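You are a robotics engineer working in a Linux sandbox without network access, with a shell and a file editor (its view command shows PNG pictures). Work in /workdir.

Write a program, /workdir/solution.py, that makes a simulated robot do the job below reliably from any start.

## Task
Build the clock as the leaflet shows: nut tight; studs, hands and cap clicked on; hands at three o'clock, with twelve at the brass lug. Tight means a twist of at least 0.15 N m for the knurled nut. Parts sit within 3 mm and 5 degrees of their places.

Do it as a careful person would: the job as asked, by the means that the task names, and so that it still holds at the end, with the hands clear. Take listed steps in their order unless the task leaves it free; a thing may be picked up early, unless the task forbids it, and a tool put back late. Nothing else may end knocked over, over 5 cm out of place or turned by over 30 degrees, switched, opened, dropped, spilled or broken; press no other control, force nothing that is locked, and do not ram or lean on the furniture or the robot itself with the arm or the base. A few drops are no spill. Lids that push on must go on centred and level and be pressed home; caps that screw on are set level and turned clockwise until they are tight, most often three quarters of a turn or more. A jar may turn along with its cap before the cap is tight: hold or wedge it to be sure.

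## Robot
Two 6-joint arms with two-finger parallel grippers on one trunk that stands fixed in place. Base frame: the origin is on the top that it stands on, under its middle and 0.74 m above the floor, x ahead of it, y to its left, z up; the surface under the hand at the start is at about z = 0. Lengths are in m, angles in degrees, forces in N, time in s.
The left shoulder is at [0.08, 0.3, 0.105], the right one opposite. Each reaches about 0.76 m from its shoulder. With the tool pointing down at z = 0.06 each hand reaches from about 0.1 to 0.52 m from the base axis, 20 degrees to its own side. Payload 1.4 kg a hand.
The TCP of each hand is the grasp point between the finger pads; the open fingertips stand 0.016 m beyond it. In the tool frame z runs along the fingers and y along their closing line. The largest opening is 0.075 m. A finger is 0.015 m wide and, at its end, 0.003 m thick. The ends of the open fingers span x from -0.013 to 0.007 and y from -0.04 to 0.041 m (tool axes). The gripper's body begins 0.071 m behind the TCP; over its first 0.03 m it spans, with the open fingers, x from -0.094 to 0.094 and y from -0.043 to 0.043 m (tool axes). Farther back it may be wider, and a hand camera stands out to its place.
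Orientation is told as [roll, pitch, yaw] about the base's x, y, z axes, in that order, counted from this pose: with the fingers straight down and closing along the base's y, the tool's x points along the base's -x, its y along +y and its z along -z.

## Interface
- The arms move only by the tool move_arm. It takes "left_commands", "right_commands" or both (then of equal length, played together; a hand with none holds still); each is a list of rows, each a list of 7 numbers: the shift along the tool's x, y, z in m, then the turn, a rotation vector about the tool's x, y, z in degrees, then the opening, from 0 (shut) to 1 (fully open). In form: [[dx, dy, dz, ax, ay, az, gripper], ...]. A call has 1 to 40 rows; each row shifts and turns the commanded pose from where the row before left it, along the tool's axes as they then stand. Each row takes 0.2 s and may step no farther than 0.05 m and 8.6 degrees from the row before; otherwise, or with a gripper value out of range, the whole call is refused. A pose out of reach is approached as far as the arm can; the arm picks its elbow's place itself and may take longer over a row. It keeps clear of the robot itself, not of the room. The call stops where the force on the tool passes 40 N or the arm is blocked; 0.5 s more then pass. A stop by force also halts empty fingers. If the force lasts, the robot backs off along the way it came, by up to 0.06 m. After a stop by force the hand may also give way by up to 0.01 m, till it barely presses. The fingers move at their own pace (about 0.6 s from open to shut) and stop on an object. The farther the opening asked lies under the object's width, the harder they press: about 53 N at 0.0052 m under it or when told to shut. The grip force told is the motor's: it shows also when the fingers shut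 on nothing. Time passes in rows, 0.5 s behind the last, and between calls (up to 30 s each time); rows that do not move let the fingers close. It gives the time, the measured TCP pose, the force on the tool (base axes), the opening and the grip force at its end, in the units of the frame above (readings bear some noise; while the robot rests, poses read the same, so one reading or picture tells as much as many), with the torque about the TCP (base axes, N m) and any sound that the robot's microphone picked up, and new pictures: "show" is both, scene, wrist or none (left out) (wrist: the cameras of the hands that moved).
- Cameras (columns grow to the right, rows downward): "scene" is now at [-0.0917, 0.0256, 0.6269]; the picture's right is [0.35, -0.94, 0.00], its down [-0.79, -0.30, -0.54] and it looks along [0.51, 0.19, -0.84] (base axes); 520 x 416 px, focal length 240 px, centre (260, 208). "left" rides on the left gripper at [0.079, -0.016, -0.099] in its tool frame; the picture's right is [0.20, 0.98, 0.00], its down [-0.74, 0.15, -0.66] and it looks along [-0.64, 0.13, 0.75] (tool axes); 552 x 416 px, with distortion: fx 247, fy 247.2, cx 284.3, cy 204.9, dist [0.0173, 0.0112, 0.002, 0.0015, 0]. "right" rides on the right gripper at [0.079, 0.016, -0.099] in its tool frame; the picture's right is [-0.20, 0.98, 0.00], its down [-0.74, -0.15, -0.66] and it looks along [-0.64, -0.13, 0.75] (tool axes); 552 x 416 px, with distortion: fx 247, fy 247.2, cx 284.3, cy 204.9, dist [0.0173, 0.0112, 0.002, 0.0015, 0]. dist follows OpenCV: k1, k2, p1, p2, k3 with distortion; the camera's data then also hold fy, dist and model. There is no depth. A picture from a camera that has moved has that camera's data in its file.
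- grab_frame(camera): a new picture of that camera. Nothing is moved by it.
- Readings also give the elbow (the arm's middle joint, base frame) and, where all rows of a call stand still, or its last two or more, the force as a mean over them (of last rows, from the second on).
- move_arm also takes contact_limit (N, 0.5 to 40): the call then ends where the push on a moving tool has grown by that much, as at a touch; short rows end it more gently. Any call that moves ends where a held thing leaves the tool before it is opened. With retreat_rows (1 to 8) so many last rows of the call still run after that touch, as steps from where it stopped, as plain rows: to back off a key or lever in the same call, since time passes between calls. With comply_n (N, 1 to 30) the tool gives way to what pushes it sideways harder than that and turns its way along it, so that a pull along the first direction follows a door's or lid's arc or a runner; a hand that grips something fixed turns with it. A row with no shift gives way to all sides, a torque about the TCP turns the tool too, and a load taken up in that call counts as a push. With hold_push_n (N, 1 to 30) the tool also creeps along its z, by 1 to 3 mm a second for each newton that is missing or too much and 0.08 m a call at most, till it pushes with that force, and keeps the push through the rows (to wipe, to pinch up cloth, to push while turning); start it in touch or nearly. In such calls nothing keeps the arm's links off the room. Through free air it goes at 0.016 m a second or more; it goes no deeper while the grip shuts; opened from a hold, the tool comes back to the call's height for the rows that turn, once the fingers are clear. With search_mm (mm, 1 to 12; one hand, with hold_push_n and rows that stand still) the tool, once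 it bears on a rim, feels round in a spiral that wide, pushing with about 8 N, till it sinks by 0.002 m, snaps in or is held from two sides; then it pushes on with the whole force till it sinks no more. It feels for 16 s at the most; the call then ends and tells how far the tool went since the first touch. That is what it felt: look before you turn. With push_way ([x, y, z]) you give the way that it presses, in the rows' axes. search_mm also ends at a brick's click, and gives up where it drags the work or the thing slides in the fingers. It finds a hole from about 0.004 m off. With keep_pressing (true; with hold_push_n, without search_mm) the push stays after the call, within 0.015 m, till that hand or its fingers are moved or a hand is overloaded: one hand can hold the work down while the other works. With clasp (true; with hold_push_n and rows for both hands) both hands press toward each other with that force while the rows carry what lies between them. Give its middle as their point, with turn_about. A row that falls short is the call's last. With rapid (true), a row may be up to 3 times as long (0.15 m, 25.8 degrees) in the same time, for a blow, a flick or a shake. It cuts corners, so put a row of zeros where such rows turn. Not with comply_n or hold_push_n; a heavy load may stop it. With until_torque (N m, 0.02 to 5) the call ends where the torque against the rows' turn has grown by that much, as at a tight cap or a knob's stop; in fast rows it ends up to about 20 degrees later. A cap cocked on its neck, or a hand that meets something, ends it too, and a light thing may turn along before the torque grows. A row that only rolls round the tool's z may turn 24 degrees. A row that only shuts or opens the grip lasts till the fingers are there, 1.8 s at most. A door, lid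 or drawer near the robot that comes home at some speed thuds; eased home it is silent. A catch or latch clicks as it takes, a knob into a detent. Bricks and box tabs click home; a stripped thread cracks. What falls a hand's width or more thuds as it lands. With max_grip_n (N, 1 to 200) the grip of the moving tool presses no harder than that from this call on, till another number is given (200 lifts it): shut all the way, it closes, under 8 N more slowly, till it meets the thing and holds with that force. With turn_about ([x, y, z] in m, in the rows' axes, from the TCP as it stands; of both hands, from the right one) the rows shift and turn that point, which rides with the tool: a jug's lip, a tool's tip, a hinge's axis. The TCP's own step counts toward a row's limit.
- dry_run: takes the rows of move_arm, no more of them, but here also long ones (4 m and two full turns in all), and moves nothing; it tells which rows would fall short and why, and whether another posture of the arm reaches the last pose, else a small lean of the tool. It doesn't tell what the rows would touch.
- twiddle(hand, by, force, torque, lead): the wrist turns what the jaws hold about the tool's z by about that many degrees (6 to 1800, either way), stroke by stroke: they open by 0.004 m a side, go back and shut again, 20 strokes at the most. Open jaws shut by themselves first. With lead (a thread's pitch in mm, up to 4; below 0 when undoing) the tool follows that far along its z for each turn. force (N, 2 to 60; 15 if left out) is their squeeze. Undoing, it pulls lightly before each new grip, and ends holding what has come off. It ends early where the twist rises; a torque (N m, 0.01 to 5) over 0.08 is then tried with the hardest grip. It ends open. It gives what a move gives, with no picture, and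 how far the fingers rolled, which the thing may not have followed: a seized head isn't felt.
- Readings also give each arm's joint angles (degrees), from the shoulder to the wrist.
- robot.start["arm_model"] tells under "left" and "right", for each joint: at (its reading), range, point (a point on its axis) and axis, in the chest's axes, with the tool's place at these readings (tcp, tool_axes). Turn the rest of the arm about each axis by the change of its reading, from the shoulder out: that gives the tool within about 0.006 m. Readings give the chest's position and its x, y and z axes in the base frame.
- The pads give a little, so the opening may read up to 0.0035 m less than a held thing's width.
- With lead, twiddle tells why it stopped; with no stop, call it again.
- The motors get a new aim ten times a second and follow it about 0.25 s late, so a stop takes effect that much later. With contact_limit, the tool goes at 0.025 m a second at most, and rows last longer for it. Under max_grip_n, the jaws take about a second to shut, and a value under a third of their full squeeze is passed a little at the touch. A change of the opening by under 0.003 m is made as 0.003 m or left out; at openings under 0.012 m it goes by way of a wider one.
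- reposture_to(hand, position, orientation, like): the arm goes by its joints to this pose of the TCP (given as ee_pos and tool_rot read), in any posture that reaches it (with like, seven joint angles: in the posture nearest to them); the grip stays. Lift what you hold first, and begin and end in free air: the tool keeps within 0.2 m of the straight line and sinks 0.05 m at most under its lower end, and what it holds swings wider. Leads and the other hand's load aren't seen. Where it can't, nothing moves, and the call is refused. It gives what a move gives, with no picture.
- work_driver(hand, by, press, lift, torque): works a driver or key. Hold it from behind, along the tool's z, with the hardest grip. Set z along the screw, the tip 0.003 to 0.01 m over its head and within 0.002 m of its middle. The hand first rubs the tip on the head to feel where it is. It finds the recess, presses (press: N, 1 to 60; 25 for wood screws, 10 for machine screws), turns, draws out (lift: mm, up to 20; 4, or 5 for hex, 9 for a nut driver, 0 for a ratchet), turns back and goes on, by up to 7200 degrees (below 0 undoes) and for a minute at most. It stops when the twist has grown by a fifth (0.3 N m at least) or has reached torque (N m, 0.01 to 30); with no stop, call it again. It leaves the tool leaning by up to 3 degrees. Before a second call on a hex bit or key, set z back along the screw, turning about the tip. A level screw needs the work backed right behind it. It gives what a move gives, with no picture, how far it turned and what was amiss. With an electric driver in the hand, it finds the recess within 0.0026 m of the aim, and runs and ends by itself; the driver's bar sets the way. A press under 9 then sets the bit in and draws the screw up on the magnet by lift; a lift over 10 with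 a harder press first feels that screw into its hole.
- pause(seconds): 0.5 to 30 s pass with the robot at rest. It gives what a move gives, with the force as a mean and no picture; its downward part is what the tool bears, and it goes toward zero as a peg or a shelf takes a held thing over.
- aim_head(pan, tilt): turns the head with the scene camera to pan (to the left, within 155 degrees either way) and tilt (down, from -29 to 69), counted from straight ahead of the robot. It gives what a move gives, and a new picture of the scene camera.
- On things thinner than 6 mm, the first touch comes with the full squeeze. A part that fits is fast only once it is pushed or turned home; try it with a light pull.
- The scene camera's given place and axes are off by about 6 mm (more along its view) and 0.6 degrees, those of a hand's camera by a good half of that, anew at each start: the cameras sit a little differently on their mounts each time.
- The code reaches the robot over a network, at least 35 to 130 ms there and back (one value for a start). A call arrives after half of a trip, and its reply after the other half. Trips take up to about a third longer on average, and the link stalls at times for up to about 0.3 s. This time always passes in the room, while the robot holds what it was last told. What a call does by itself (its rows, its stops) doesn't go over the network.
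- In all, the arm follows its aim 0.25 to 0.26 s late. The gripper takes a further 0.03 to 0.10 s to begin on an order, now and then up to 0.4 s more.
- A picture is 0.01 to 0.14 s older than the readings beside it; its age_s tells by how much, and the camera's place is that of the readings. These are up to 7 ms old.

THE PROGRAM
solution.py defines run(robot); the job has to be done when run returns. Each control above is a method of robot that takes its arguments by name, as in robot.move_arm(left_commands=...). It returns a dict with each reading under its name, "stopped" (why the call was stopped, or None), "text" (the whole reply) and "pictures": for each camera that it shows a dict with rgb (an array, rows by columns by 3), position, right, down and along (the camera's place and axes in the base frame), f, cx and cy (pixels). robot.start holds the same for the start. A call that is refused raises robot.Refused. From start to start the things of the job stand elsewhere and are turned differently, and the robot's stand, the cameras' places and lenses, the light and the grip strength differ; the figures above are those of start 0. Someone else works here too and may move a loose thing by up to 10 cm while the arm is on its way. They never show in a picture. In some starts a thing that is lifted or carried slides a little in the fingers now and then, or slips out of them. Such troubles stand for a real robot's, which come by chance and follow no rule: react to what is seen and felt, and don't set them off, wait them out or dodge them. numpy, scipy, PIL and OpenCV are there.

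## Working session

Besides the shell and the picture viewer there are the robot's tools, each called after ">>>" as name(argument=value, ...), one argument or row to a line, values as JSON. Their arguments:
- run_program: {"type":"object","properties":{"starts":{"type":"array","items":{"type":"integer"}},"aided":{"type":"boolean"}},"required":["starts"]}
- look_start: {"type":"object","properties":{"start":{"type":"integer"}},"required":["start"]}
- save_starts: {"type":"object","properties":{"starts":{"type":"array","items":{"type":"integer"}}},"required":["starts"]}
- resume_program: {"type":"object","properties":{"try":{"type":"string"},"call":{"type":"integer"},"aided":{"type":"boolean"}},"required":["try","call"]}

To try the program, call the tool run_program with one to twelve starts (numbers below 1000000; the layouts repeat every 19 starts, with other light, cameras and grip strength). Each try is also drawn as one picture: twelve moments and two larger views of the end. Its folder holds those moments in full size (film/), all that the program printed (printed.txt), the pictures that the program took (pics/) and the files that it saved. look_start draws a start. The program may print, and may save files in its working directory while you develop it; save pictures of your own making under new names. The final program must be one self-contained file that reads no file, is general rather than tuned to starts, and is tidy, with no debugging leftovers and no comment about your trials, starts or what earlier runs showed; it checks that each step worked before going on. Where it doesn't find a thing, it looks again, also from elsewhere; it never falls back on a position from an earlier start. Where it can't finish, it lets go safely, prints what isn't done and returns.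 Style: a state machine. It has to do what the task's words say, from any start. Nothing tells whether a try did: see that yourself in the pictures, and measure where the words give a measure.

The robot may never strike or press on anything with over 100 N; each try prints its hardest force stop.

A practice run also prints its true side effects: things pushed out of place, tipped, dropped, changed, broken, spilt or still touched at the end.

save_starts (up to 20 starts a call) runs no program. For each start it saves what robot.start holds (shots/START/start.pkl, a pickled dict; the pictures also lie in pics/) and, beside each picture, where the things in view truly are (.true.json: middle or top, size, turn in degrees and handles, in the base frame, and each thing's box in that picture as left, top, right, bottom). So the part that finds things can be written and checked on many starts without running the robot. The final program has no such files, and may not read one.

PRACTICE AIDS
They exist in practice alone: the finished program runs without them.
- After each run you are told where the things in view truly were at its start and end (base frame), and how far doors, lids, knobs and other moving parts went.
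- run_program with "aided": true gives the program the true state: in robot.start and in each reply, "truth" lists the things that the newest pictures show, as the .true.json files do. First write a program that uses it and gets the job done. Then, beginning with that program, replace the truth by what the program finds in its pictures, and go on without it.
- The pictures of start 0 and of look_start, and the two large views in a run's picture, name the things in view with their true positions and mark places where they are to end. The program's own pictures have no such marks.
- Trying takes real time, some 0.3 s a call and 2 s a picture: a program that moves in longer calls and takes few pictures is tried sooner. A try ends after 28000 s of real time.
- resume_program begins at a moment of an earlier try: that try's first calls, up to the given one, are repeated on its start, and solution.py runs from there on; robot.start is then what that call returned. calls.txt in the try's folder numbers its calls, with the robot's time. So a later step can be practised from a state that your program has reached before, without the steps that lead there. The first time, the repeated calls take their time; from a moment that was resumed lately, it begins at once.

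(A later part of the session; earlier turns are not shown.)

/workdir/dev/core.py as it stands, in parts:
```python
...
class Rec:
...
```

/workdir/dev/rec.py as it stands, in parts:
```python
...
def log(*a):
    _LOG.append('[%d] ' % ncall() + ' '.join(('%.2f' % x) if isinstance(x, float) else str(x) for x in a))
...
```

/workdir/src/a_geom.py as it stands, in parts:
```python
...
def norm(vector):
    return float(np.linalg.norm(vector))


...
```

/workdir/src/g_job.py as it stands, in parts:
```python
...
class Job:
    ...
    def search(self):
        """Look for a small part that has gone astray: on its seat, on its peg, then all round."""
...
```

>>> run_program(
  starts=[61,62,66,68],
  aided=true,
)

```text
start 61: the program ran to its end; ended at 621 s after 399 calls; force stops 0; side effects: none; picture: runs/042_start61/film.png
truly, at the start (base frame, m): clock movement middle [0.384, -0.111, 0.027], turned -22.0 degrees; poured clock face middle [0.326, 0.346, 0.034], turned -90.0 degrees; washer middle [0.261, -0.038, 0.018], turned -119.0 degrees; knurled nut middle [0.231, -0.091, 0.019], turned -119.0 degrees; hour hand middle [0.222, -0.025, 0.019], turned -119.0 degrees; minute hand middle [0.147, -0.078, 0.019], turned -29.0 degrees; drying puck middle [0.326, 0.346, 0.015], turned -110.0 degrees; clock case middle [0.357, 0.15, 0.021], turned -90.0 degrees; long frame rail middle [0.332, 0.505, 0.011], turned 0.0 degrees; clock leaflet middle [0.623, 0.175, 0.133], turned -74.0 degrees; short frame rail middle [0.332, 0.554, 0.011], turned 0.0 degrees; long frame rail middle [0.332, 0.603, 0.011], turned 0.0 degrees; peg board middle [0.18, -0.062, 0.01], turned -119.0 degrees; short frame rail middle [0.332, 0.652, 0.011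], turned 0.0 degrees
truly, at the end (base frame, m): poured clock face middle [0.337, 0.15, 0.03], turned -90.0 degrees; washer middle [0.333, 0.107, 0.036], turned -100.0 degrees; knurled nut middle [0.26, -0.058, 0.011], turned -114.0 degrees; hour stud middle [0.176, -0.017, 0.014], turned -108.0 degrees; hour stud middle [0.181, -0.044, 0.014], turned -123.0 degrees; hour hand middle [0.259, 0.008, 0.007], turned -94.0 degrees; minute hand middle [0.177, 0.145, 0.002], turned -45.0 degrees; centre cap middle [0.346, -0.115, 0.006], turned -145.0 degrees; short frame rail middle [0.332, 0.554, 0.011], turned 0.0 degrees; long frame rail middle [0.332, 0.505, 0.011], turned 0.0 degrees; long frame rail middle [0.332, 0.603, 0.011], turned 0.0 degrees; short frame rail middle [0.332, 0.652, 0.011], turned 0.0 degrees; drying puck middle [0.326, 0.346, 0.015], turned -110.0 degrees; peg board middle [0.18, -0.062, 0.01], turned -119.0 degrees; back board middle [0.332, 0.83, 0.016], turned -90.0 degrees
Not fitted: washer, nut, stud at 12, stud at 3, stud at 6, stud at 9, hour hand, minute hand, cap.
What went wrong: .

start 62: the program ran to its end; ended at 600 s after 391 calls; force stops 0; side effects: none; picture: runs/042_start62/film.png
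truly, at the start (base frame, m): clock movement middle [0.492, -0.046, 0.027], turned 103.0 degrees; poured clock face middle [0.242, 0.386, 0.034], turned -89.0 degrees; washer middle [0.312, 0.004, 0.018], turned -100.0 degrees; knurled nut middle [0.302, -0.055, 0.019], turned -100.0 degrees; hour stud middle [0.195, 0.031, 0.022], turned -100.0 degrees; hour stud middle [0.188, -0.013, 0.022], turned -100.0 degrees; hour stud middle [0.18, -0.056, 0.022], turned -100.0 degrees; hour stud middle [0.172, -0.099, 0.022], turned -100.0 degrees; hour hand middle [0.272, 0.004, 0.019], turned -100.0 degrees; minute hand middle [0.218, -0.071, 0.019], turned -10.0 degrees; clock case middle [0.357, 0.15, 0.021], turned -90.0 degrees; long frame rail middle [0.332, 0.505, 0.011], turned 0.0 degrees; clock leaflet middle [0.659, 0.202, 0.133], turned -88.0 degrees; short frame rail middle [0.332, 0.554, 0.011], turned 0.0 degrees; peg board middle [0.244, -0.045, 0.01], turned -100.0 degrees; long frame rail middle [0.332, 0.603, 0.011], turned 0.0 degrees
truly, at the end (base frame, m): poured clock face middle [0.338, 0.149, 0.03], turned -90.0 degrees; washer middle [0.321, 0.028, 0.01], turned -97.0 degrees; knurled nut middle [0.309, -0.036, 0.019], turned -89.0 degrees; hour stud middle [0.237, 0.041, 0.014], turned -99.0 degrees; hour stud middle [0.262, 0.027, 0.014], turned -117.0 degrees; hour stud middle [0.216, 0.04, 0.014], turned -17.0 degrees; hour stud middle [0.205, -0.081, 0.014], turned -95.0 degrees; hour hand middle [0.274, 0.003, 0.019], turned -93.0 degrees; minute hand middle [0.217, -0.071, 0.019], turned -10.0 degrees; centre cap middle [0.291, -0.114, 0.021], turned -100.0 degrees; drying puck middle [0.242, 0.385, 0.015], turned -109.0 degrees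; long frame rail middle [0.332, 0.505, 0.011], turned 0.0 degrees; short frame rail middle [0.332, 0.554, 0.011], turned 0.0 degrees; long frame rail middle [0.332, 0.603, 0.011], turned 0.0 degrees; short frame rail middle [0.332, 0.652, 0.011], turned 0.0 degrees; peg board middle [0.243, -0.045, 0.01], turned -100.0 degrees
Not fitted: washer, nut, stud at 12, stud at 3, stud at 6, stud at 9, hour hand, minute hand, cap.
What went wrong: the hour hand is not where it lay; the fingers did not close on the hour hand.

start 66: the program ran to its end; ended at 757 s after 480 calls; force stops 0; side effects: none; picture: runs/042_start66/film.png
truly, at the start (base frame, m): clock movement middle [0.305, -0.196, 0.027], turned -59.0 degrees; poured clock face middle [0.317, 0.363, 0.034], turned -100.0 degrees; washer middle [0.417, 0.023, 0.018], turned -86.0 degrees; hour hand middle [0.378, 0.014, 0.019], turned -86.0 degrees; minute hand middle [0.343, -0.072, 0.019], turned 4.0 degrees; centre cap middle [0.425, -0.096, 0.021], turned -86.0 degrees; drying puck middle [0.317, 0.363, 0.015], turned -120.0 degrees; clock case middle [0.357, 0.15, 0.021], turned -90.0 degrees; long frame rail middle [0.332, 0.505, 0.011], turned 0.0 degrees; clock leaflet middle [0.651, 0.251, 0.133], turned -98.0 degrees; peg board middle [0.363, -0.04, 0.01], turned -86.0 degrees; short frame rail middle [0.332, 0.554, 0.011], turned 0.0 degrees; long frame rail middle [0.332, 0.603, 0.011], turned 0.0 degrees; short frame rail middle [0.332, 0.652, 0.011], turned 0.0 degrees
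truly, at the end (base frame, m): poured clock face middle [0.336, 0.151, 0.03], turned -90.0 degrees; knurled nut middle [0.202, -0.062, 0.003], turned -40.0 degrees; hour stud middle [0.3, -0.001, 0.015], turned -171.0 degrees; hour stud middle [0.266, -0.184, 0.007], turned 13.0 degrees; hour hand middle [0.216, -0.053, 0.007], turned 26.0 degrees; minute hand middle [0.34, -0.068, 0.019], turned 7.0 degrees; centre cap middle [0.423, -0.089, 0.021], turned -83.0 degrees; long frame rail middle [0.332, 0.505, 0.011], turned 0.0 degrees; short frame rail middle [0.332, 0.554, 0.011], turned 0.0 degrees; long frame rail middle [0.332, 0.603, 0.011], turned 0.0 degrees; short frame rail middle [0.332, 0.652, 0.011], turned 0.0 degrees; drying puck middle [0.317, 0.363, 0.015], turned -120.0 degrees; peg board middle [0.358, -0.036, 0.01], turned -83.0 degrees; back board middle [0.332, 0.83, 0.016], turned -90.0 degrees; clock case middle [0.357, 0.15, 0.021], turned -90.0 degrees
Not fitted: washer, nut, stud at 12, stud at 3, stud at 6, stud at 9, hour hand, minute hand, cap.
What went wrong: the left hand was stopped in row 3 (left hand): the held thing left the tool; the hour hand is not where it lay; the fingers did not close on the hour hand.

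start 68: the program ran to its end; ended at 680 s after 422 calls; force stops 0; side effects: none; picture: runs/042_start68/film.png
truly, at the start (base frame, m): clock movement middle [0.5, 0.004, 0.027], turned 25.0 degrees; poured clock face middle [0.387, 0.367, 0.034], turned -99.0 degrees; washer middle [0.354, -0.009, 0.018], turned -71.0 degrees; knurled nut middle [0.373, -0.066, 0.019], turned -71.0 degrees; hour stud middle [0.253, -0.084, 0.022], turned -71.0 degrees; hour stud middle [0.267, -0.126, 0.022], turned -71.0 degrees; hour stud middle [0.282, -0.167, 0.022], turned -71.0 degrees; hour hand middle [0.318, -0.029, 0.019], turned -71.0 degrees; minute hand middle [0.308, -0.12, 0.019], turned 19.0 degrees; centre cap middle [0.393, -0.122, 0.021], turned -71.0 degrees; drying puck middle [0.387, 0.367, 0.015], turned -119.0 degrees; clock case middle [0.357, 0.15, 0.021], turned -90.0 degrees; long frame rail middle [0.332, 0.505, 0.011], turned 0.0 degrees; peg board middle [0.318, -0.085, 0.01], turned -71.0 degrees; short frame rail middle [0.332, 0.554, 0.011], turned 0.0 degrees; long frame rail middle [0.332, 0.603, 0.011], turned 0.0 degrees
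truly, at the end (base frame, m): clock movement middle [0.333, 0.15, 0.037], turned -90.0 degrees; poured clock face middle [0.337, 0.149, 0.03], turned -90.0 degrees; washer middle [0.359, 0.066, 0.007], turned 174.0 degrees; knurled nut middle [0.378, -0.04, 0.011], turned -61.0 degrees; hour stud middle [0.337, 0.076, 0.04], turned -49.0 degrees; hour stud middle [0.285, -0.108, 0.014], turned -43.0 degrees; hour stud middle [0.231, 0.164, 0.006], turned -26.0 degrees; hour hand middle [0.342, 0.089, 0.043], turned -76.0 degrees; minute hand middle [0.104, 0.092, 0.006], turned 4.0 degrees; centre cap middle [0.171, 0.13, 0.005], turned -20.0 degrees; long frame rail middle [0.332, 0.505, 0.011], turned 0.0 degrees; short frame rail middle [0.332, 0.554, 0.011], turned 0.0 degrees; long frame rail middle [0.332, 0.603, 0.011], turned 0.0 degrees; short frame rail middle [0.332, 0.652, 0.011], turned 0.0 degrees; peg board middle [0.318, -0.085, 0.01], turned -71.0 degrees; drying puck middle [0.387, 0.366, 0.015], turned -119.0 degrees
Not fitted: washer, nut, stud at 12, stud at 3, stud at 6, stud at 9, hour hand, minute hand, cap.
What went wrong: .
```

```bash
cd /workdir; cat > dev/landed.py <<'E'
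import sys,glob,re,ast,numpy as np
for d in sorted(glob.glob('/workdir/runs/%s*'%sys.argv[1])):
    seen=[]
    for l in open(d+'/log.txt'):
        if 'LANDED' in l:
            m=re.search(r'LANDED (.*?) dropped on purpose in row (\d+) \[(.*?)\] (.*)',l)
            if not m: print(l[:150]); continue
            T=[t for t in ast.literal_eval(m.group(4)) if not (abs(t[3][0]-.016)<.001 and t[2]<3) and all(np.linalg.norm(np.subtract(t[0],s))>.003 for s in seen)]
            seen+=[t[0] for t in T]
            print(d[-2:],m.group(1),'row',m.group(2),'tip',m.group(3).split(),[([int(c*1000) for c in t[0]],'tilt',t[2],[int(z*1000) for z in t[3]]) for t in T])
        elif 'SETBACK' in l or 'Traceback' in l: print('  ',l.strip()[:120])
E
python dev/landed.py 042 | tr -d "',"
```

```text
61 washer row 11 tip [338. 153. 76.] [([333 107 36] tilt 0 [34 37])]
61 nut row 6 tip [307. 13. 84.] [([260 -58 11] tilt 0 [8 14])]
61 stud at 12 row 7 tip [290. 57. 87.] [([226 51 6] tilt 180 [0 11])]
61 stud at 3 row 3 tip [166. -2. 86.] [([42 78 7] tilt 86 [-3 16])]
61 stud at 6 row 7 tip [238. 54. 88.] [([176 -17 14] tilt 0 [8 19])]
61 stud at 9 row 9 tip [246. 24. 84.] [([181 -44 14] tilt 0 [8 19])]
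61 hour hand row 6 tip [315. 91. 83.] [([259 8 7] tilt 11 [-1 15])]
61 minute hand row 6 tip [181. 124. 92.] [([177 145 2] tilt 2 [-2 7])]
61 cap row 8 tip [286. -46. 83.] [([346 -115 6] tilt 88 [-2 14])]
62 washer row 6 tip [339. 108. 80.] [([322 27 10] tilt 0 [8 11])]
62 nut row 6 tip [335. 35. 85.] [([310 -37 19] tilt 90 [3 35])]
62 stud at 12 row 7 tip [319. 75. 88.] [([243 39 14] tilt 0 [8 19])]
62 stud at 3 row 8 tip [323. 71. 80.] [([237 42 14] tilt 0 [8 19]) ([261 26 14] tilt 180 [8 19])]
62 stud at 6 row 12 tip [271. 148. 87.] [([216 39 14] tilt 0 [8 19])]
62 stud at 9 row 6 tip [252. -34. 84.] [([205 -81 14] tilt 0 [8 19])]
   [303] SETBACK hour hand the hour hand is not where it lay
   [316] SETBACK hour hand the hour hand is not where it lay
   [328] SETBACK hour hand the hour hand is not where it lay
   [341] SETBACK hour hand the hour hand is not where it lay
   [353] SETBACK hour hand the hour hand is not where it lay
   [374] SETBACK hour hand the fingers did not close on the hour hand
   [387] SETBACK hour hand the hour hand is not where it lay
66 washer row 9 tip [352. 131. 81.] [([379 85 36] tilt 0 [34 37])]
66 nut row 5 tip [248. -46. 83.] [([209 -74 3] tilt 0 [0 6])]
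66 stud at 12 row 6 tip [381. 115. 84.] [([329 64 6] tilt 180 [0 11])]
66 stud at 3 row 9 tip [338. 87. 60.] [([308 -3 15] tilt 86 [5 24])]
66 stud at 6 row 10 tip [302. 95. 92.] [([304 77 6] tilt 180 [0 11])]
66 stud at 9 row 3 tip [325. -87. 87.] [([266 -184 7] tilt 88 [-3 17])]
   [321] SETBACK hour hand the left hand was stopped in row 3 (left hand): the held thing left the tool
   [335] SETBACK hour hand the hour hand is not where it lay
   [349] SETBACK hour hand the hour hand is not where it lay
   [363] SETBACK hour hand the hour hand is not where it lay
   [425] SETBACK hour hand the fingers did not close on the hour hand
   [453] SETBACK hour hand the fingers did not close on the hour hand
   [476] SETBACK hour hand the fingers did not close on the hour hand
68 washer row 8 tip [344. 132. 78.] [([359 66 7] tilt 23 [-2 16])]
68 nut row 6 tip [384. 8. 83.] [([378 -40 11] tilt 0 [8 14])]
68 stud at 12 row 8 tip [368. 78. 84.] [([293 46 7] tilt 86 [-3 16])]
68 stud at 3 row 12 tip [340. 85. 67.] [([337 76 40] tilt 0 [34 45])]
68 stud at 6 row 6 tip [300. -52. 88.] [([285 -108 14] tilt 0 [8 19])]
68 stud at 9 row 5 tip [237. 131. 86.] [([184 117 6] tilt 0 [0 11])]
68 hour hand row 9 tip [337. 150. 79.] [([342 89 43] tilt 18 [33 53])]
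68 minute hand row 10 tip [278. 129. 92.] [([104 92 6] tilt 90 [-4 17])]
68 cap row 4 tip [217. 111. 85.] [([171 130 5] tilt 0 [0 10])]
```

```bash
cd /workdir/dev; python - <<'E'
from core import *
np.set_printoptions(precision=0)
for run,c in (('032_start35',490),('034_start20',69),('037_start47',85),('037_start47',666),('038_start52',469),('041_start55',72),('041_start60',244)):
    r=Rec(run); out=[]
    for i in range(c-3,c+1):
        n,kw,rep=r.calls[i-1]
        if n=='move_arm': out.append((len(kw.get('left_commands',[])),rep['time_s'],(np.array(rep['left_ee_pos'])*1000).round().tolist()))
    print(run,out,r.calls[c-1][2].get('heard'))
E
```

```text
032_start35 [(3, 591.0, [219.0, 57.0, 20.0]), (3, 592.3, [219.0, 57.0, 37.0]), (34, 599.9, [338.0, 138.0, 53.0])] None
034_start20 [(3, 143.0, [192.0, 118.0, 20.0]), (3, 144.5, [192.0, 118.0, 37.0]), (24, 146.9, [228.0, 122.0, 78.0])] None
037_start47 [(3, 148.6, [188.0, 109.0, 20.0]), (3, 149.9, [186.0, 111.0, 38.0]), (21, 151.2, [184.0, 113.0, 72.0])] None
037_start47 [(3, 933.4, [206.0, -84.0, 23.0]), (3, 934.7, [205.0, -82.0, 38.0]), (21, 936.8, [208.0, -77.0, 92.0])] thud
038_start52 [(3, 727.7, [188.0, 125.0, 21.0]), (3, 729.0, [188.0, 125.0, 39.0]), (17, 730.7, [203.0, 128.0, 98.0])] None
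041_start55 [(3, 139.0, [175.0, 90.0, 25.0]), (3, 140.3, [175.0, 90.0, 43.0]), (19, 142.7, [248.0, 72.0, 87.0])] None
041_start60 [(3, 360.3, [242.0, -68.0, 18.0]), (3, 361.6, [240.0, -66.0, 33.0]), (15, 365.1, [330.0, 73.0, 95.0])] None
```

```bash
cd /workdir; ls; ls src dev runs | head -150; wc -l src/*.py
```

```text
dev
pics
runs
shots
solution.py
src
start0
dev:
base.py
board.pkl
build.sh
case.pkl
core.py
drop.py
e1.py
e2.py
e3.py
final.py
landed.py
layouts.py
mont.py
ov.sh
rec.py
show.py
src_026
src_027
src_032
src_037
src_038
src_041
sub.py
t1.py
t10.py
t11.py
t12.py
t13.py
t14.py
t15.py
t16.py
t17.py
t18.py
t19.py
t2.py
t20.py
t21.py
t22.py
t23.py
t24.py
t25.py
t26.py
t27.py
t28.py
t29.py
t3.py
t30.py
t31.py
t32.py
t33.py
t34.py
t35.py
t36.py
t37.py
t38.py
t39.py
t4.py
t40.py
t5.py
t6.py
t7.py
t8.py
t9.py
tail.sh
vis0.py
x1.py
x10.py
x2.py
x3.py
x4.py
x5.py
x6.py
x6lib.py
x7.py
x8.py
x9.py
x_settle.py
xcommon.py
xskip.py

runs:
002_start7
003_start0
004_start0
005_start0
005_start1
005_start13
005_start3
005_start7
005_start9
006_start13
007_start11
007_start15
008_start11
009_start11
010_start11
011_start11
011_start15
012_start11
013_start11
014_start11
015_start11
016_start11
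017_start11
018_start11
019_start11
020_start11
021_start11
022_start11
023_start0
023_start15
024_start0
025_start15
026_start0
026_start1
026_start2
026_start3
026_start4
026_start5
026_start6
026_start7
027_start0
027_start1
027_start10
027_start12
027_start16
027_start2
027_start3
027_start5
027_start6
027_start7
027_start8
027_start9
028_start1
028_start10
028_start11
028_start13
028_start14
028_start15
028_start16
028_start17
028_start18
028_start5
028_start6
028_start7
029_start16
030_start16
031_start17
032_start19
  108 src/a_geom.py
  208 src/b_vision.py
  150 src/c_models.py
   65 src/c_survey.py
  386 src/d_arm.py
  244 src/e_bench.py
  198 src/f_rig.py
  608 src/g_job.py
 1967 total
```

```bash
cd /workdir; cat src/e_bench.py
```

```text
# ---------------------------------------------------------------- the work bench: keeping clear, and getting about

POSTS = {**{name: [(0, 0, part.width / 2, 11)] for name, part in PARTS.items()},
         'case': [(0, 0, 73, RIM + 1), (95, 0, 30, 9)] + [(x, y, 5, PIN_TOP + 1) for x, y in PINS],
         'board': [(0, 0, 88, 8)] + [(x, y, 30, 8) for x in (-66, 66) for y in (-58, 58)]
         + [(*part.stock[:2, 3] / MM, 5, 24) for part in PARTS.values() if part.stock is not None],
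         'movement': [(-4, 0, 43, 17), (0, 0, 6, 54)], 'face': [(0, 0, 86, 9)], 'washer': [(0, 0, 14, 4)],
         'hour hand': [(x, 0, 8, 7) for x in range(0, 37, 12)], 'minute hand': [(x, 0, 8, 7) for x in range(0, 61, 12)],
         'stand': [(0, 0, 44, STAND_TOP + 1)], 'leaflet': []}
"""Upright cylinders (x, y, radius, top) round each thing."""
GRIP_ROOM = 16 * MM
LAYING_DIP, LAYING_HEIGHT = 9 * DEG, 49 * MM


class Bench:
    """Both arms, and the places of the things on the table."""

    def __init__(self, robot):
        self.robot = robot
        self.left, self.right = Arm(robot, 'left'), Arm(robot, 'right')
        self.places = {}
        self.fitted = []

    @property
    def case(self):
        return self.places['case']

    def other(self, arm):
        return self.right if arm is self.left else self.left

    def things(self):
        return {**self.places, **{name: self.case @ PARTS[name].seat for name in self.fitted}}

    def posts(self, without=()):
        """Upright cylinders (x, y, radius, top) round the things on the table."""
        return np.array([(*carry(pose, (x * MM, y * MM, 0))[:2], radius * MM, pose[2, 3] + top * MM)
                         for name, pose in self.things().items() if name not in without
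                         for x, y, radius, top in POSTS[name]]).reshape(-1, 4)

    def ground(self, point):
        """The height of the flat top under a point."""
        if 'face' in self.fitted and norm((point - self.case[:3, 3])[:2]) < 0.085:
            return FACE_TOP * MM
        x, y, _ = carry(inverse(self.places['board']), point)
        return BOARD_TOP * MM if abs(x) < 0.09 and abs(y) < 0.0815 else 0.0

    def headroom(self, arm, joints):
        """How far the hand and forearm keep from what is tall: the leaflet, the wall and the robot itself."""
        hand, forearm, upper = arm.hull(joints)
        moving = np.vstack([hand, forearm[:4]])
        trunk = np.array([(0, 0, 0.05, 1), (*arm.pivots[0, :2], 0.065, 0.15),
                          (*self.other(arm).pivots[0, :2], 0.08, 0.2)])
        gaps = [post_gaps(moving, trunk), ball_gaps(hand, upper[1:]), (moving[:, 1] - moving[:, 3] + 0.43).min()]
        if 'leaflet' in self.places:
            x, y, z = carry(inverse(self.places['leaflet']), moving[:, :3]).T
            outside = np.maximum.reduce([0.34 * z - 0.94 * x, abs(y) - 0.21, z - 0.265])
            spare = np.array([12] * 4 + [40] * 2 + [12] * 2 + [40] * 5) * MM
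            gaps.append((outside - moving[:, 3] - spare).min())
        return min(gaps)

    def clearance(self, arm, joints, without=()):
        """The same, with the table, the things on it, and the other kit that lies beyond the face's stand."""
        hand = arm.hull(joints).hand
        floor = np.clip(hand[:, 1] + hand[:, 3] - self.places['stand'][1, 3] - 0.095, 0, 0.032)
        return min(self.headroom(arm, joints), post_gaps(hand, self.posts(without)),
                   (hand[:, 2] - hand[:, 3] - floor)[1:].min())

    def ease(self, arm, tools, without=()):
        """How much room the arm has at these poses, in mm from things or degrees from its joints' limits."""
        least = 15.0
        for tool in tools:
            joints = arm.posture(tool)
            if arm.leeway(joints) < 3 * DEG:
                return -1.0
            least = min(least, 2 * (arm.leeway(joints) / DEG - 3), self.clearance(arm, joints, without) / MM - 2)
        return least

    def aloft(self, arm, tool, height=0.0):
        """A posture with the fingertips at least this high above their place in a pose, leaning out if it is far."""
        tip = tip_of(tool)
        for lean in np.arange(0, 51, 5) * DEG:
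            joints = arm.posture(shift(z=max(0, height - tip[2])) @ leaning(tool, arm.bearing(tip), lean))
            if arm.leeway(joints) > 2.5 * DEG:
                return joints
        return None

    def travel(self, arm, tool, hang=0.0):
        """Go to a pose: high enough over what lies on the way, and drawing the arm in to pass what is tall."""
        goal = self.aloft(arm, tool)
        if goal is None:
            raise Setback('the %s hand cannot reach the place' % arm.side)
        way = np.array([tip_of(arm.tool_at(joints)) for joints in np.linspace(arm.joints, goal, 14)])
        posts = self.posts()
        near = (np.linalg.norm(way[:, None, :2] - posts[:, :2], axis=2) < posts[:, 2] + 0.07).any(0)
        height = posts[near, 3].max(initial=0.03) + hang + 0.016
        first, last = (joints if raised is None else raised for joints, raised in
                       ((arm.joints, self.aloft(arm, arm.tool, height)), (goal, self.aloft(arm, tool, height))))

        def room(via):
            stops = [first, *via, last]
            return min(0, *(self.headroom(arm, joints)
                            for leg in zip(stops, stops[1:]) for joints in np.linspace(*leg, 12)))

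        inward = [arm.drawn_in(first), arm.drawn_in(last)]
        via = max(([], inward[:1], inward[1:], inward), key=lambda via: round(room(via), 3))
        log('travel', arm.side, 'via', len(via), 'room', room(via) / MM, 'height', height / MM)
        stops = [first] * int(way[0, 2] < height - 0.004) + via + [last] * int(way[-1, 2] < height - 0.004)
        arm.swing(*stops, goal)

    def park(self, arm):
        yaw, reach = (70 * DEG, 0.25) if arm is self.left else (-5 * DEG, 0.22)
        goal = upright(arm.pivots[0] * [1, 1, 0] + reach * level(yaw) + 0.13 * UP, yaw)
        if norm(arm.tool[:3, 3] - goal[:3, 3]) > 0.03:
            self.travel(arm, goal)

    def viewpoint(self, arm, point, height, turned=0.0, back=0.0):
        """A pose to look at a point from, the camera turned about it from the arm's bearing; or None."""
        for extra, short in product(np.array([0, 30, -30, 60, -60, 90, -90, 120, -120]) * DEG, (0, 0.04)):
            yaw = arm.bearing(point) + turned + extra
            tool = upright((*(point[:2] - (back + short) * level(yaw)[:2]), height), yaw)
            joints = self.aloft(arm, tool)
            if joints is not None and self.clearance(arm, joints) > 0.004:
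                return tool
        return None

    def view(self, arm, point, height, turned, back):
        """A picture of a point from such a viewpoint, or None where the arm cannot get there."""
        tool = self.viewpoint(arm, point, height, turned, back)
        if tool is None:
            return None
        self.park(self.other(arm))
        arm.set_grip(FULL_OPENING, wait=False)
        with suppress(OutOfReach):
            self.travel(arm, tool)
        return arm.look()

    # -- planning

    def grasps(self, arm, name, place, lean=0.0):
        """Tool poses in the frame of a part by which the arm can take it from this place."""
        part = PARTS[name]
        for yaw in (0, np.pi) if name in HANDS else arm.bearing(place[:3, 3]) + ROLLS - heading(place):
            grasp = upright((0, 0, (21 if name == 'movement' else part.hold) * MM), yaw, lean)
            if self.can_take(arm, name, place @ grasp):
                yield grasp

    def can_take(self, arm, name, tool):
        """Whether the arm reaches a pose, with room for its open fingers right down to the ground."""
        fingers = [(finger.corners[:, None] + finger.corners).reshape(-1, 3) / 2
                   for finger in fingertips(PARTS[name].width * MM + GRIP_ROOM)]
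        points = carry(tool, np.vstack(fingers))
        points[:, 2] += self.ground(tip_of(tool)) + 5 * MM - points[:, 2].min()
        return (post_gaps(np.c_[points, np.zeros(len(points))], self.posts([name])) > 3 * MM
                and self.ease(arm, [tool, shift(z=0.03) @ tool], [name]) > 1)

    def fitting_grasp(self, name, place):
        """The grasp by which the left hand can take a part from this place to its seat, or None."""
        if name not in POINTED:
            return next(self.grasps(self.left, name, place), None)
        grasp = upright((-4 * MM * (name == 'movement'), 0, PARTS[name].hold * MM), 0)
        return grasp if self.can_take(self.left, name, place @ grasp) else None

    def free_spots(self, name):
        """Places on the table within reach of both hands, the freest first."""
        grid = np.array(list(product(np.arange(0.12, 0.45, 0.005), np.arange(-0.2, 0.2, 0.005), [0])))
        posts = self.posts([name])
        room = (np.linalg.norm(grid[:, None, :2] - posts[:, :2], axis=2) - posts[:, 2]).min(1)
        reach = np.maximum(*(np.linalg.norm((grid - arm.pivots[0])[:, :2], axis=1) - most
                             for arm, most in ((self.left, 0.41), (self.right, 0.44))))
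        merit = np.minimum(room, 0.075) + 0.15 * np.minimum(np.linalg.norm(grid, axis=1), 0.25) - (reach > 0)
        for _ in range(4):
            spot = grid[merit.argmax()]
            merit[np.linalg.norm(grid - spot, axis=1) < 0.025] = -1
            yield spot

    def handover_place(self, arm, name, grasp):
        """Where the arm can put a part down so that the left hand can take it on to its seat, or None."""
        posts = self.posts([name])
        outline = np.vstack([solid.corners for solid in PARTS[name].model])
        for spot in self.free_spots(name):
            for roll in ROLLS:
                place = frame(spot) @ turn(z=arm.bearing(spot) + roll - heading(grasp @ frame(axes=TOOL_DOWN)))
                if (post_gaps(np.c_[carry(place, outline), np.zeros(len(outline))], posts) > 0.012
                        and self.can_take(arm, name, place @ grasp) and self.fitting_grasp(name, place) is not None):
                    return place
        return None

    def plan_pick(self, name):
        """The arm and grasp to take a part with, and where to put it down if it cannot go straight to its seat."""
        place = self.places[name]
        grasp = self.fitting_grasp(name, place)
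        if grasp is not None:
            return self.left, grasp, None
        for lean, arm in product(np.array([0, 10, -10, 20, -20, 28, 36, 45]) * DEG, (self.right, self.left)):
            for grasp in self.grasps(arm, name, place, lean):
                handover = self.handover_place(arm, name, grasp)
                if handover is not None:
                    return arm, grasp, handover
        raise Setback('the %s lies out of reach' % name)

    def plan_face(self, attempt):
        """How to carry the face by its rim: the arm, its side, its yaw and dip there, and its yaw at the case.
        Every second attempt comes from another side, where there is one."""
        face, plans = self.places['face'], []
        turned = wrap(heading(self.case) - heading(face), np.pi / 2)
        for arm, side, yaw in product((self.right, self.left), (1, -1), np.arange(-120, 141, 3) * DEG):
            laying = rim_pinch(self.case @ shift(z=LAYING_HEIGHT + 0.012), yaw + turned, LAYING_DIP, side)
            room = self.ease(arm, [laying, laying @ shift(z=-0.03), shift(z=0.045) @ laying], ['case', 'face'])
            for dip in np.array([14, 19, 24, 28, 33, 38]) * DEG if room > 0 else ():
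                pinch = rim_pinch(face, yaw, dip, side)
                raised, before = rim_raised(face, yaw, dip, side), pinch @ shift(z=-0.035)
                tools = [pinch, before, raised, shift(z=0.07) @ before, shift(z=0.06) @ raised]
                ease = min(room, self.ease(arm, tools, ['face', 'stand']))
                if ease > 0:
                    plans.append((dip / DEG - ease, (arm, side, yaw, dip, yaw + turned)))
        log('face plans', [(round(c), p[0].side, p[1], *np.degrees(p[2:]).round().astype(int).tolist()) for c, p in sorted(plans, key=lambda plan: plan[0])[:4]])
        if not plans:
            raise Setback('no hand can carry the face to the case')
        distinct = []
        for _, plan in sorted(plans, key=lambda each: each[0]):
            if all(plan[:2] != other[:2] or abs(plan[2] - other[2]) > 14 * DEG for other in distinct):
                distinct.append(plan)
        return distinct[attempt // 2 % len(distinct)]

    def plan_push(self, tips, yaw):
        """An arm, and its poses with the back of a finger at these points, facing along yaw."""
        for lean, arm, side in product(np.arange(0, 41, 8) * DEG, (self.left, self.right), (1, -1)):
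            tools = [leaning(upright(tip, yaw + side * np.pi / 2), arm.bearing(tip), lean) for tip in tips]
            if self.ease(arm, tools, ['face', 'case']) > 0:
                return arm, tools
        raise Setback('no hand gets to the rim of the face')

    def watching(self, arm, point):
        """A pose from which the arm can watch the other one work at a point."""
        busy = np.vstack(self.other(arm).hull(self.other(arm).joints))
        for back, turned in product((0.04, 0.07, 0.1), ROLLS[:7]):
            yaw = arm.bearing(point) + turned
            tool = upright(point - back * level(yaw) + 0.145 * UP, yaw)
            joints = self.aloft(arm, tool)
            if (joints is not None and self.clearance(arm, joints) > 0.004
                    and ball_gaps(np.vstack(arm.hull(joints)), busy) > 0.025):
                return tool
        raise Setback('the %s hand has no room to watch' % arm.side)
```

```bash
cd /workdir; cat src/d_arm.py
```

```text
# ---------------------------------------------------------------- the arms and their calibration

POSE_UNITS = np.array([MM, MM, MM, DEG, DEG, DEG])
ROW_GRAIN = [0.1, 0.1, 0.1, 0.01, 0.01, 0.01] * POSE_UNITS  # the robot rounds its rows to this
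FULL_OPENING, GENTLE_SQUEEZE, FULL_SQUEEZE = 0.075, 12, 200
ROLLS = np.array(sorted(range(-105, 106, 15), key=abs)) * DEG

Hull = namedtuple('Hull', 'hand forearm upper')


class Setback(Exception):
    """A step has not worked out; the message tells what was seen or felt."""


class OutOfReach(Setback):
    """An arm has not gone all the way to a pose."""


def upright(tip, yaw, lean=0.0):
    """The tool pose with the fingertips at tip, the camera looking along yaw, the fingers leaning that way."""
    return frame(tip) @ turn(z=yaw) @ turn(y=-lean) @ frame(axes=TOOL_DOWN) @ shift(z=-FINGERTIP * MM)


def leaning(tool, yaw, lean):
    """A tool pose tipped about the fingertips, so that the fingers point more along yaw."""
    return frame(tip_of(tool)) @ turn(*(-lean * level(yaw + np.pi / 2))) @ frame(-tip_of(tool)) @ tool


def sideways(tip, yaw, dip, side):
    """The tool pose with one finger above the other, pointing along yaw and down by dip."""
    return upright(tip, yaw, np.pi / 2 - dip) @ turn(z=side * np.pi / 2)


def rim_pinch(face, yaw, dip, side, opening=32 * MM):
    """The tool pose with the fingers above and below the rim of the face, pointing at its middle."""
    radius, height = 69 * MM - opening / 2 * np.sin(dip), (4 - 8 * np.tan(dip)) * MM
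    return sideways(face[:3, 3] + height * UP - radius * level(yaw), yaw, dip, side)


def rim_raised(face, yaw, dip, side):
    """The same with the rim raised and the hand more level, so that the fingers lie flat on the tipped face."""
    raised = frame(0.002 * level(yaw) + 0.028 * UP) @ face
    return rim_pinch(raised, yaw, max(dip - 11 * DEG, 12 * DEG), side, 18 * MM)


def tip_of(tool):
    return carry(tool, (0, 0, FINGERTIP * MM))


class Arm:
    """One arm. Poses are true poses: `errors` holds what is known of how its readings are off
    (six joint offsets, a shift of the whole arm, and the shift and turn of its camera's mount)."""

    ERROR_SPREAD = np.r_[np.array([0.6, 0.7, 0.7, 3, 3, 3]) * DEG, [4 * MM] * 6, [0.4 * DEG] * 3]
    STIFFNESS = np.array([80, 80, 80, 10, 10, 10])
    WRIST = np.array([-44, 0, -166]) * MM
    HAND = np.array([(-12, 0, -25, 24), (-25, 0, -55, 34), (-30, 0, -85, 40), (-60, 0, -85, 40), (-44, 0, -130, 38),
                     (-44, 0, -170, 45), (30, 0, -110, 25), (80, 0, -105, 30)]) * MM

    def __init__(self, robot, side):
        self.robot, self.side, self.reply = robot, side, robot.start
        model, chest = robot.start['arm_model'][side], np.array(robot.start['chest position'])
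        self.real = [i for i, axis in enumerate(model['axis']) if norm(axis) > 0.5]
        self.first = np.radians(model['at'])[self.real]
        self.limits = np.radians(model['range'])[self.real]
        self.pivots = np.array(model['point'])[self.real] + chest
        self.axes = np.array([np.array(model['axis'][i]) / norm(model['axis'][i]) for i in self.real])
        self.first_tool = frame(np.array(model['tcp']) + chest, square_up(model['tool_axes']))
        self.mount = inverse(self.read_tool()) @ Picture(robot.start['pictures'][side]).pose
        self.errors = np.zeros(15)
        self.aim = self.read_tool()
        self.trim = np.zeros(6)
        self.grip = 1.0
        self.load = (0.0, np.zeros(3))
        self.clicked = False
        self.joints = self.first
        self._note(robot.start)

    # -- kinematics

    def _links(self, joints):
        axes, place = np.eye(3), np.zeros(3)
        pivots, directions = np.empty((6, 3)), np.empty((6, 3))
        for i in range(6):
            pivots[i], directions[i] = axes @ self.pivots[i] + place, axes @ self.axes[i]
            axes = axes @ rotation(self.axes[i] * (joints[i] - self.first[i]))
            place = pivots[i] - axes @ self.pivots[i]
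        return frame(place, axes) @ self.first_tool, pivots, directions

    def chain(self, joints):
        """The tool pose at these joint angles, and the Jacobian."""
        tool, pivots, directions = self._links(joints)
        return tool, np.vstack([np.cross(directions, tool[:3, 3] - pivots).T, directions.T])

    def hull(self, joints):
        """Balls (x, y, z, radius) that fill the hand with its wrist, the forearm and the upper arm."""
        offsets, moved = self._offsets(joints, self.errors)
        tool, pivots, _ = self._links(joints + offsets)
        hand = np.vstack([np.c_[carry(tool, self.HAND[:, :3]), self.HAND[:, 3]], (*pivots[4], 0.045)])
        links = [np.c_[np.linspace(pivots[i], pivots[i - 1], 6), [0.045] * 6] for i in (3, 2)]
        return Hull(*(balls + np.r_[moved, 0] for balls in (hand, *links)))

    def unchain(self, tool, joints):
        """Joint angles near the given ones that give this tool pose, or None."""
        for _ in range(25):
            now, jacobian = self.chain(joints)
            miss = np.r_[tool[:3, 3] - now[:3, 3], rotation_vector(tool @ now.T)]
            if np.abs(miss).max() < 2e-5:
                return joints
            step = jacobian.T @ np.linalg.solve(jacobian @ jacobian.T + 1e-6 * np.eye(6), miss)
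            joints = joints + step * min(1, 0.4 / np.abs(step).max())
        return None

    def _offsets(self, joints, errors):
        """Joint offsets, with the wrist's sag under the gripper's weight, and the arm's shift."""
        tool, jacobian = self.chain(joints)
        lever = -(jacobian[2] + np.cross(jacobian[3:].T, tool[:3, :3] @ (-0.044, 0, -0.1))[:, 2])
        sag = np.array([0, 0, 0, 0.1, 0.05, 0]) * lever
        drift = self.chain(self.first + errors[:6])[0][:3, 3] - self.first_tool[:3, 3]
        return errors[:6] + sag, errors[6:9] - drift

    def tool_at(self, joints, errors=None):
        offsets, moved = self._offsets(joints, self.errors if errors is None else errors)
        return frame(moved) @ self.chain(joints + offsets)[0]

    def camera_at(self, joints, errors):
        return self.tool_at(joints, errors) @ nudge(np.eye(4), errors[9:]) @ self.mount

    def solve(self, tool, seed=None):
        """The joint readings at which the tool truly has this pose, or None."""
        joints = self.joints if seed is None else seed
        for _ in range(2):
            offsets, moved = self._offsets(joints, self.errors)
            joints = self.unchain(frame(-moved) @ tool, joints + offsets)
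            if joints is None:
                return None
            joints = joints - offsets
        return joints

    def margin(self, joints):
        """How far the joints are from their nearest limit, both as they read and as they truly stand."""
        if joints is None:
            return -np.pi
        both = np.array([joints, joints + self.errors[:6]])
        return float(np.minimum(both - self.limits[:, 0], self.limits[:, 1] - both).min())

    def leeway(self, joints):
        """The same for planning: the elbow is to stay bent, since an arm stretched out sways."""
        return -np.pi if joints is None else min(self.margin(joints), joints[2] - 27 * DEG)

    def bearing(self, point):
        return float(np.arctan2(point[1] - self.pivots[0, 1], point[0] - self.pivots[0, 0]))

    def posture(self, tool):
        """The joint readings for a pose, with the elbow up."""
        bearing = self.bearing(carry(tool, self.WRIST))
        local = rotation((0, 0, -bearing)) @ tool[:3, :3]
        pitch, swerve = np.arctan2(local[0, 2], local[2, 2]) % (2 * np.pi), np.arcsin(np.clip(local[1, 2], -1, 1))
        roll = heading(rotation((swerve, 0, 0)) @ rotation((0, -pitch, 0)) @ local)
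        mirror = np.sign(self.axes[0, 2])
        seed = np.array([mirror * bearing, 0.5, 1.6, pitch - 2.1, np.pi / 2 - mirror * swerve, mirror * roll])
        if abs(roll) > self.limits[5, 1] + 5 * DEG:
            return None
        return self.solve(tool, seed)

    def drawn_in(self, joints):
        """The posture with the same hand, lifted and close to the shoulder."""
        inward = joints.copy()
        inward[1:4] = 7 * DEG, 93 * DEG, joints[1:4].sum() - 100 * DEG
        return np.clip(inward, self.limits[:, 0] + 4 * DEG, self.limits[:, 1] - 4 * DEG)

    # -- readings

    def read_tool(self):
        angles = Rotation.from_euler('xyz', self.reply[self.side + '_tool_rot'], degrees=True)
        return frame(self.reply[self.side + '_ee_pos'], angles.as_matrix() @ TOOL_DOWN)

    def _note(self, reply):
        self.reply = reply
        self.clicked |= any(sound in str(reply.get('heard')) for sound in ('snap', 'click'))
        rough = np.radians(reply[self.side + '_joint angles'])[self.real]
        exact = self.unchain(self.read_tool(), rough)
        self.joints = rough if exact is None else exact

    @property
    def tool(self):
        return self.tool_at(self.joints)

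    def lowest(self, tool):
        """The height of the lowest point of the fingers at a pose."""
        return min(carry(tool, finger.corners)[:, 2].min() for finger in fingertips(self.opening))

    @property
    def opening(self):
        return self.reply[self.side + '_opening']

    @property
    def borne(self):
        """The upward force on the hand."""
        return self.reply[self.side + '_force'][2]

    @property
    def twist(self):
        """The torque on the hand about the upright."""
        return self.reply[self.side + '_ft_torque'][2]

    def look(self):
        picture = Picture(self.robot.grab_frame(camera=self.side)['pictures'][self.side])
        picture.joints, picture.opening = self.joints, self.opening
        return self.locate(picture)

    def locate(self, picture):
        """Place a picture's camera, and the gripper before it, by what is now known of the arm's errors."""
        picture.pose, tool = self.camera_at(picture.joints, self.errors), self.tool_at(picture.joints)
        picture.cover = [carry(tool, piece) for piece in gripper_shape(picture.opening)]
        return picture

    # -- moving

    def _send(self, aims, rest=1, **options):
        """Send the arm through these poses of its readings. False where a torque asked for has ended it."""
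        rows, last = [], self.aim
        for aim in aims:
            step = difference(last, aim)
            pieces = int(max(norm(step[:3]) / 0.045, norm(step[3:]) / (8.4 * DEG))) + 1
            rows += [nudge(last, step * piece / pieces) for piece in range(1, pieces + 1)]
            last = aim
        rows += [last] * rest
        for first in range(0, len(rows), 40):
            commands = []
            for row in rows[first:first + 40]:
                step = np.round(difference(self.aim, row) / ROW_GRAIN) * ROW_GRAIN
                commands.append([*map(float, step[:3]), *map(float, np.degrees(step[3:])), self.grip])
                self.aim = nudge(self.aim, step)
            self._note(self.robot.move_arm(**{self.side + '_commands': commands}, **options))
            stopped = self.reply['stopped']
            if stopped or 'out of reach' in self.reply['text']:
                self.aim = self.read_tool()
                if not stopped:
                    raise OutOfReach('the %s hand cannot reach the place' % self.side)
                if 'torque grew' not in stopped:
                    raise Setback('the %s hand was %s' % (self.side, stopped.split(';')[0]))
                return False
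        return True

    def _aim_for(self, joints, push=0.0):
        """What to command so that the soft joints come to these readings, bearing the load and pressing down."""
        tool, jacobian = self.chain(joints)
        wrench = sum(force * np.r_[UP, np.cross(tool[:3, :3] @ point, UP)]
                     for force, point in (self.load, (-push, (0, 0, FINGERTIP * MM))))
        return self.chain(joints + self.trim + jacobian.T @ wrench / self.STIFFNESS)[0]

    def glide(self, *tools, pace=0.02, push=0.0, **options):
        """Go straight from pose to pose, pace at most in a row; with push, pressing down by that force."""
        joints, aims = self.joints, [self.aim]
        for tool in tools:
            joints = self.solve(tool, joints)
            if self.margin(joints) < 0:
                raise Setback('the %s hand cannot reach the place' % self.side)
            start, step = aims[-1], difference(aims[-1], self._aim_for(joints, push))
            count = int(max(norm(step[:3]) / pace, norm(step[3:]) / (8.3 * DEG))) + 1
            aims += [nudge(start, step * i / count) for i in range(1, count + 1)]
        return self._send(aims[1:], **options)

    def swing(self, *postures):
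        """Go from posture to posture by way of the joints, and no lower than the straight lines between them."""
        aims, self.trim = [], np.zeros(6)
        for start, end in zip((self.joints, *postures), postures):
            ends = self.chain(start)[0], self.chain(end)[0]
            count = int(max(norm(difference(*ends)[:3]) / 0.022, np.abs(end - start).max() / (5.5 * DEG))) + 2
            for share in np.arange(1, count + 1) / count:
                share = share - 0.6 * np.sin(2 * np.pi * share) / (2 * np.pi)
                between = start + (end - start) * share
                tool = self.chain(between)[0]
                dip = ends[0][2, 3] * (1 - share) + ends[1][2, 3] * share - tool[2, 3]
                raised = self.unchain(shift(z=max(0, dip)) @ tool, between)
                aims.append(self._aim_for(raised if self.margin(raised) > 2 * DEG else between))
        self._send(aims, rest=6 if postures[-1][2] < 40 * DEG else 1)

    def correct(self, tool, gain=0.5):
        """Allow from now on for how far the joints' friction has left the tool from this pose."""
        self.trim = np.clip(self.trim + gain * (self.solve(tool) - self.joints), -3 * DEG, 3 * DEG)

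    def settle(self, tool, within=0.6 * MM):
        """Go to a pose close by, again and again until the fingertips are there."""
        for _ in range(6):
            self.glide(tool, pace=0.01, rest=0)
            miss = tip_of(self.tool) - tip_of(tool)
            log('   settle', (miss / MM).round(1))
            if max(norm(miss[:2]), 0.7 * abs(miss[2])) < within:
                return True
            self.correct(tool)
        return False

    def lower(self, tool, heights=(10, 4), within=0.6 * MM):
        """Come down to a pose in steps (mm above it), correcting on the way."""
        for height in heights:
            stop = shift(z=height * MM) @ tool
            self.glide(stop, pace=0.01, rest=0)
            self.correct(stop)
        return self.settle(tool, within)

    def touch(self, tool, deepest):
        """Feel down from a pose in short steps until the hand stalls; tells whether something bears it."""
        heights = []
        for depth in np.arange(0, deepest, 2 * MM):
            self.glide(shift(z=-depth) @ tool, pace=0.003, rest=0)
            stalled = sum(height - self.tool[2, 3] < 0.7 * MM for height in heights)
            heights.append(self.tool[2, 3])
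            log('   touch', depth / MM, (self.tool[2, 3] - tool[2, 3] + depth) / MM, self.reply[self.side + '_force'])
            if stalled and 2 * stalled + self.borne > 6.5:
                return True
        return False

    def rise(self, height):
        """Lift the hand straight up by this much, or as far as the arm reaches."""
        for part in np.arange(height, 0, -0.004):
            tool = shift(z=part) @ self.tool
            if self.margin(self.solve(tool)) > 1.5 * DEG:
                return self.glide(tool, rest=0)
        return False

    def set_grip(self, width, wait=True, squeeze=FULL_SQUEEZE):
        self.grip = float(np.clip(width / FULL_OPENING, 0, 1))
        if wait:
            self._send([], rest=3, max_grip_n=squeeze)

    def holds(self, width):
        return self.grip == 0 and -3.6 * MM < self.opening - width < 1.2 * MM


class Calibration:
    """A Kalman filter over both arms' errors and the places of the things that stand still."""

    def __init__(self, arms):
        self.arms = {arm.side: (arm, slice(15 * i, 15 * i + 15)) for i, arm in enumerate(arms)}
        self.state = np.zeros(30)
        self.doubt = np.diag(np.tile(Arm.ERROR_SPREAD, 2) ** 2)
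        self.marks = {}

    def add_mark(self, name, pose):
        """Start, or start again, to follow a thing that lies flat on the table."""
        if name not in self.marks:
            self.marks[name] = slice(len(self.state), len(self.state) + 3)
            self.state, self.doubt = np.pad(self.state, (0, 3)), np.pad(self.doubt, (0, 3))
        own = self.marks[name]
        self.state[own] = *pose[:2, 3], heading(pose)
        self.doubt[own], self.doubt[:, own] = 0, 0
        self.doubt[own, own] = np.diag([15 * MM, 15 * MM, 4 * DEG]) ** 2

    def loosen(self, name):
        """Allow for a thing having been nudged."""
        self.doubt[self.marks[name], self.marks[name]] += np.diag([2 * MM, 2 * MM, 1.5 * DEG]) ** 2

    def mark(self, name, state=None):
        x, y, yaw = (self.state if state is None else state)[self.marks[name]]
        return shift(x, y) @ turn(z=yaw)

    def _update(self, misfit, noise):
        state = self.state
        for _ in range(2):
            now = misfit(state)
            rates = np.array([misfit(state + 1e-5 * unit) - now for unit in np.eye(len(state))]).T / 1e-5
            spread = rates @ self.doubt @ rates.T + noise
            gain = self.doubt @ rates.T @ np.linalg.inv(spread)
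            surprise = now + rates @ (self.state - state)
            state = self.state - gain @ surprise
        if surprise @ np.linalg.solve(spread, surprise) > 60:
            return False
        self.state, self.doubt = state, self.doubt - gain @ spread @ gain.T
        for arm, own in self.arms.values():
            arm.errors = self.state[own].copy()
        return True

    def saw_mark(self, arm, name, picture, fit):
        own, seen = self.arms[arm.side][1], inverse(picture.pose) @ fit.pose
        noise = np.linalg.inv(fit.weight + np.eye(6)) + np.diag(([0.5, 0.5, 0.3, 0.15, 0.15, 0.2] * POSE_UNITS) ** 2)
        return self._update(lambda state: difference(self.mark(name, state),
                                                     arm.camera_at(picture.joints, state[own]) @ seen), noise)

    def saw_fingers(self, arm, picture, fit):
        own, seen = self.arms[arm.side][1], inverse(picture.pose) @ fit.pose
        noise = 2 * np.linalg.inv(fit.weight[:3, :3] + np.eye(3)) + np.eye(3) * (0.15 * MM) ** 2
        return self._update(lambda state: (nudge(np.eye(4), state[own][9:]) @ arm.mount @ seen)[:3, 3], noise)
```

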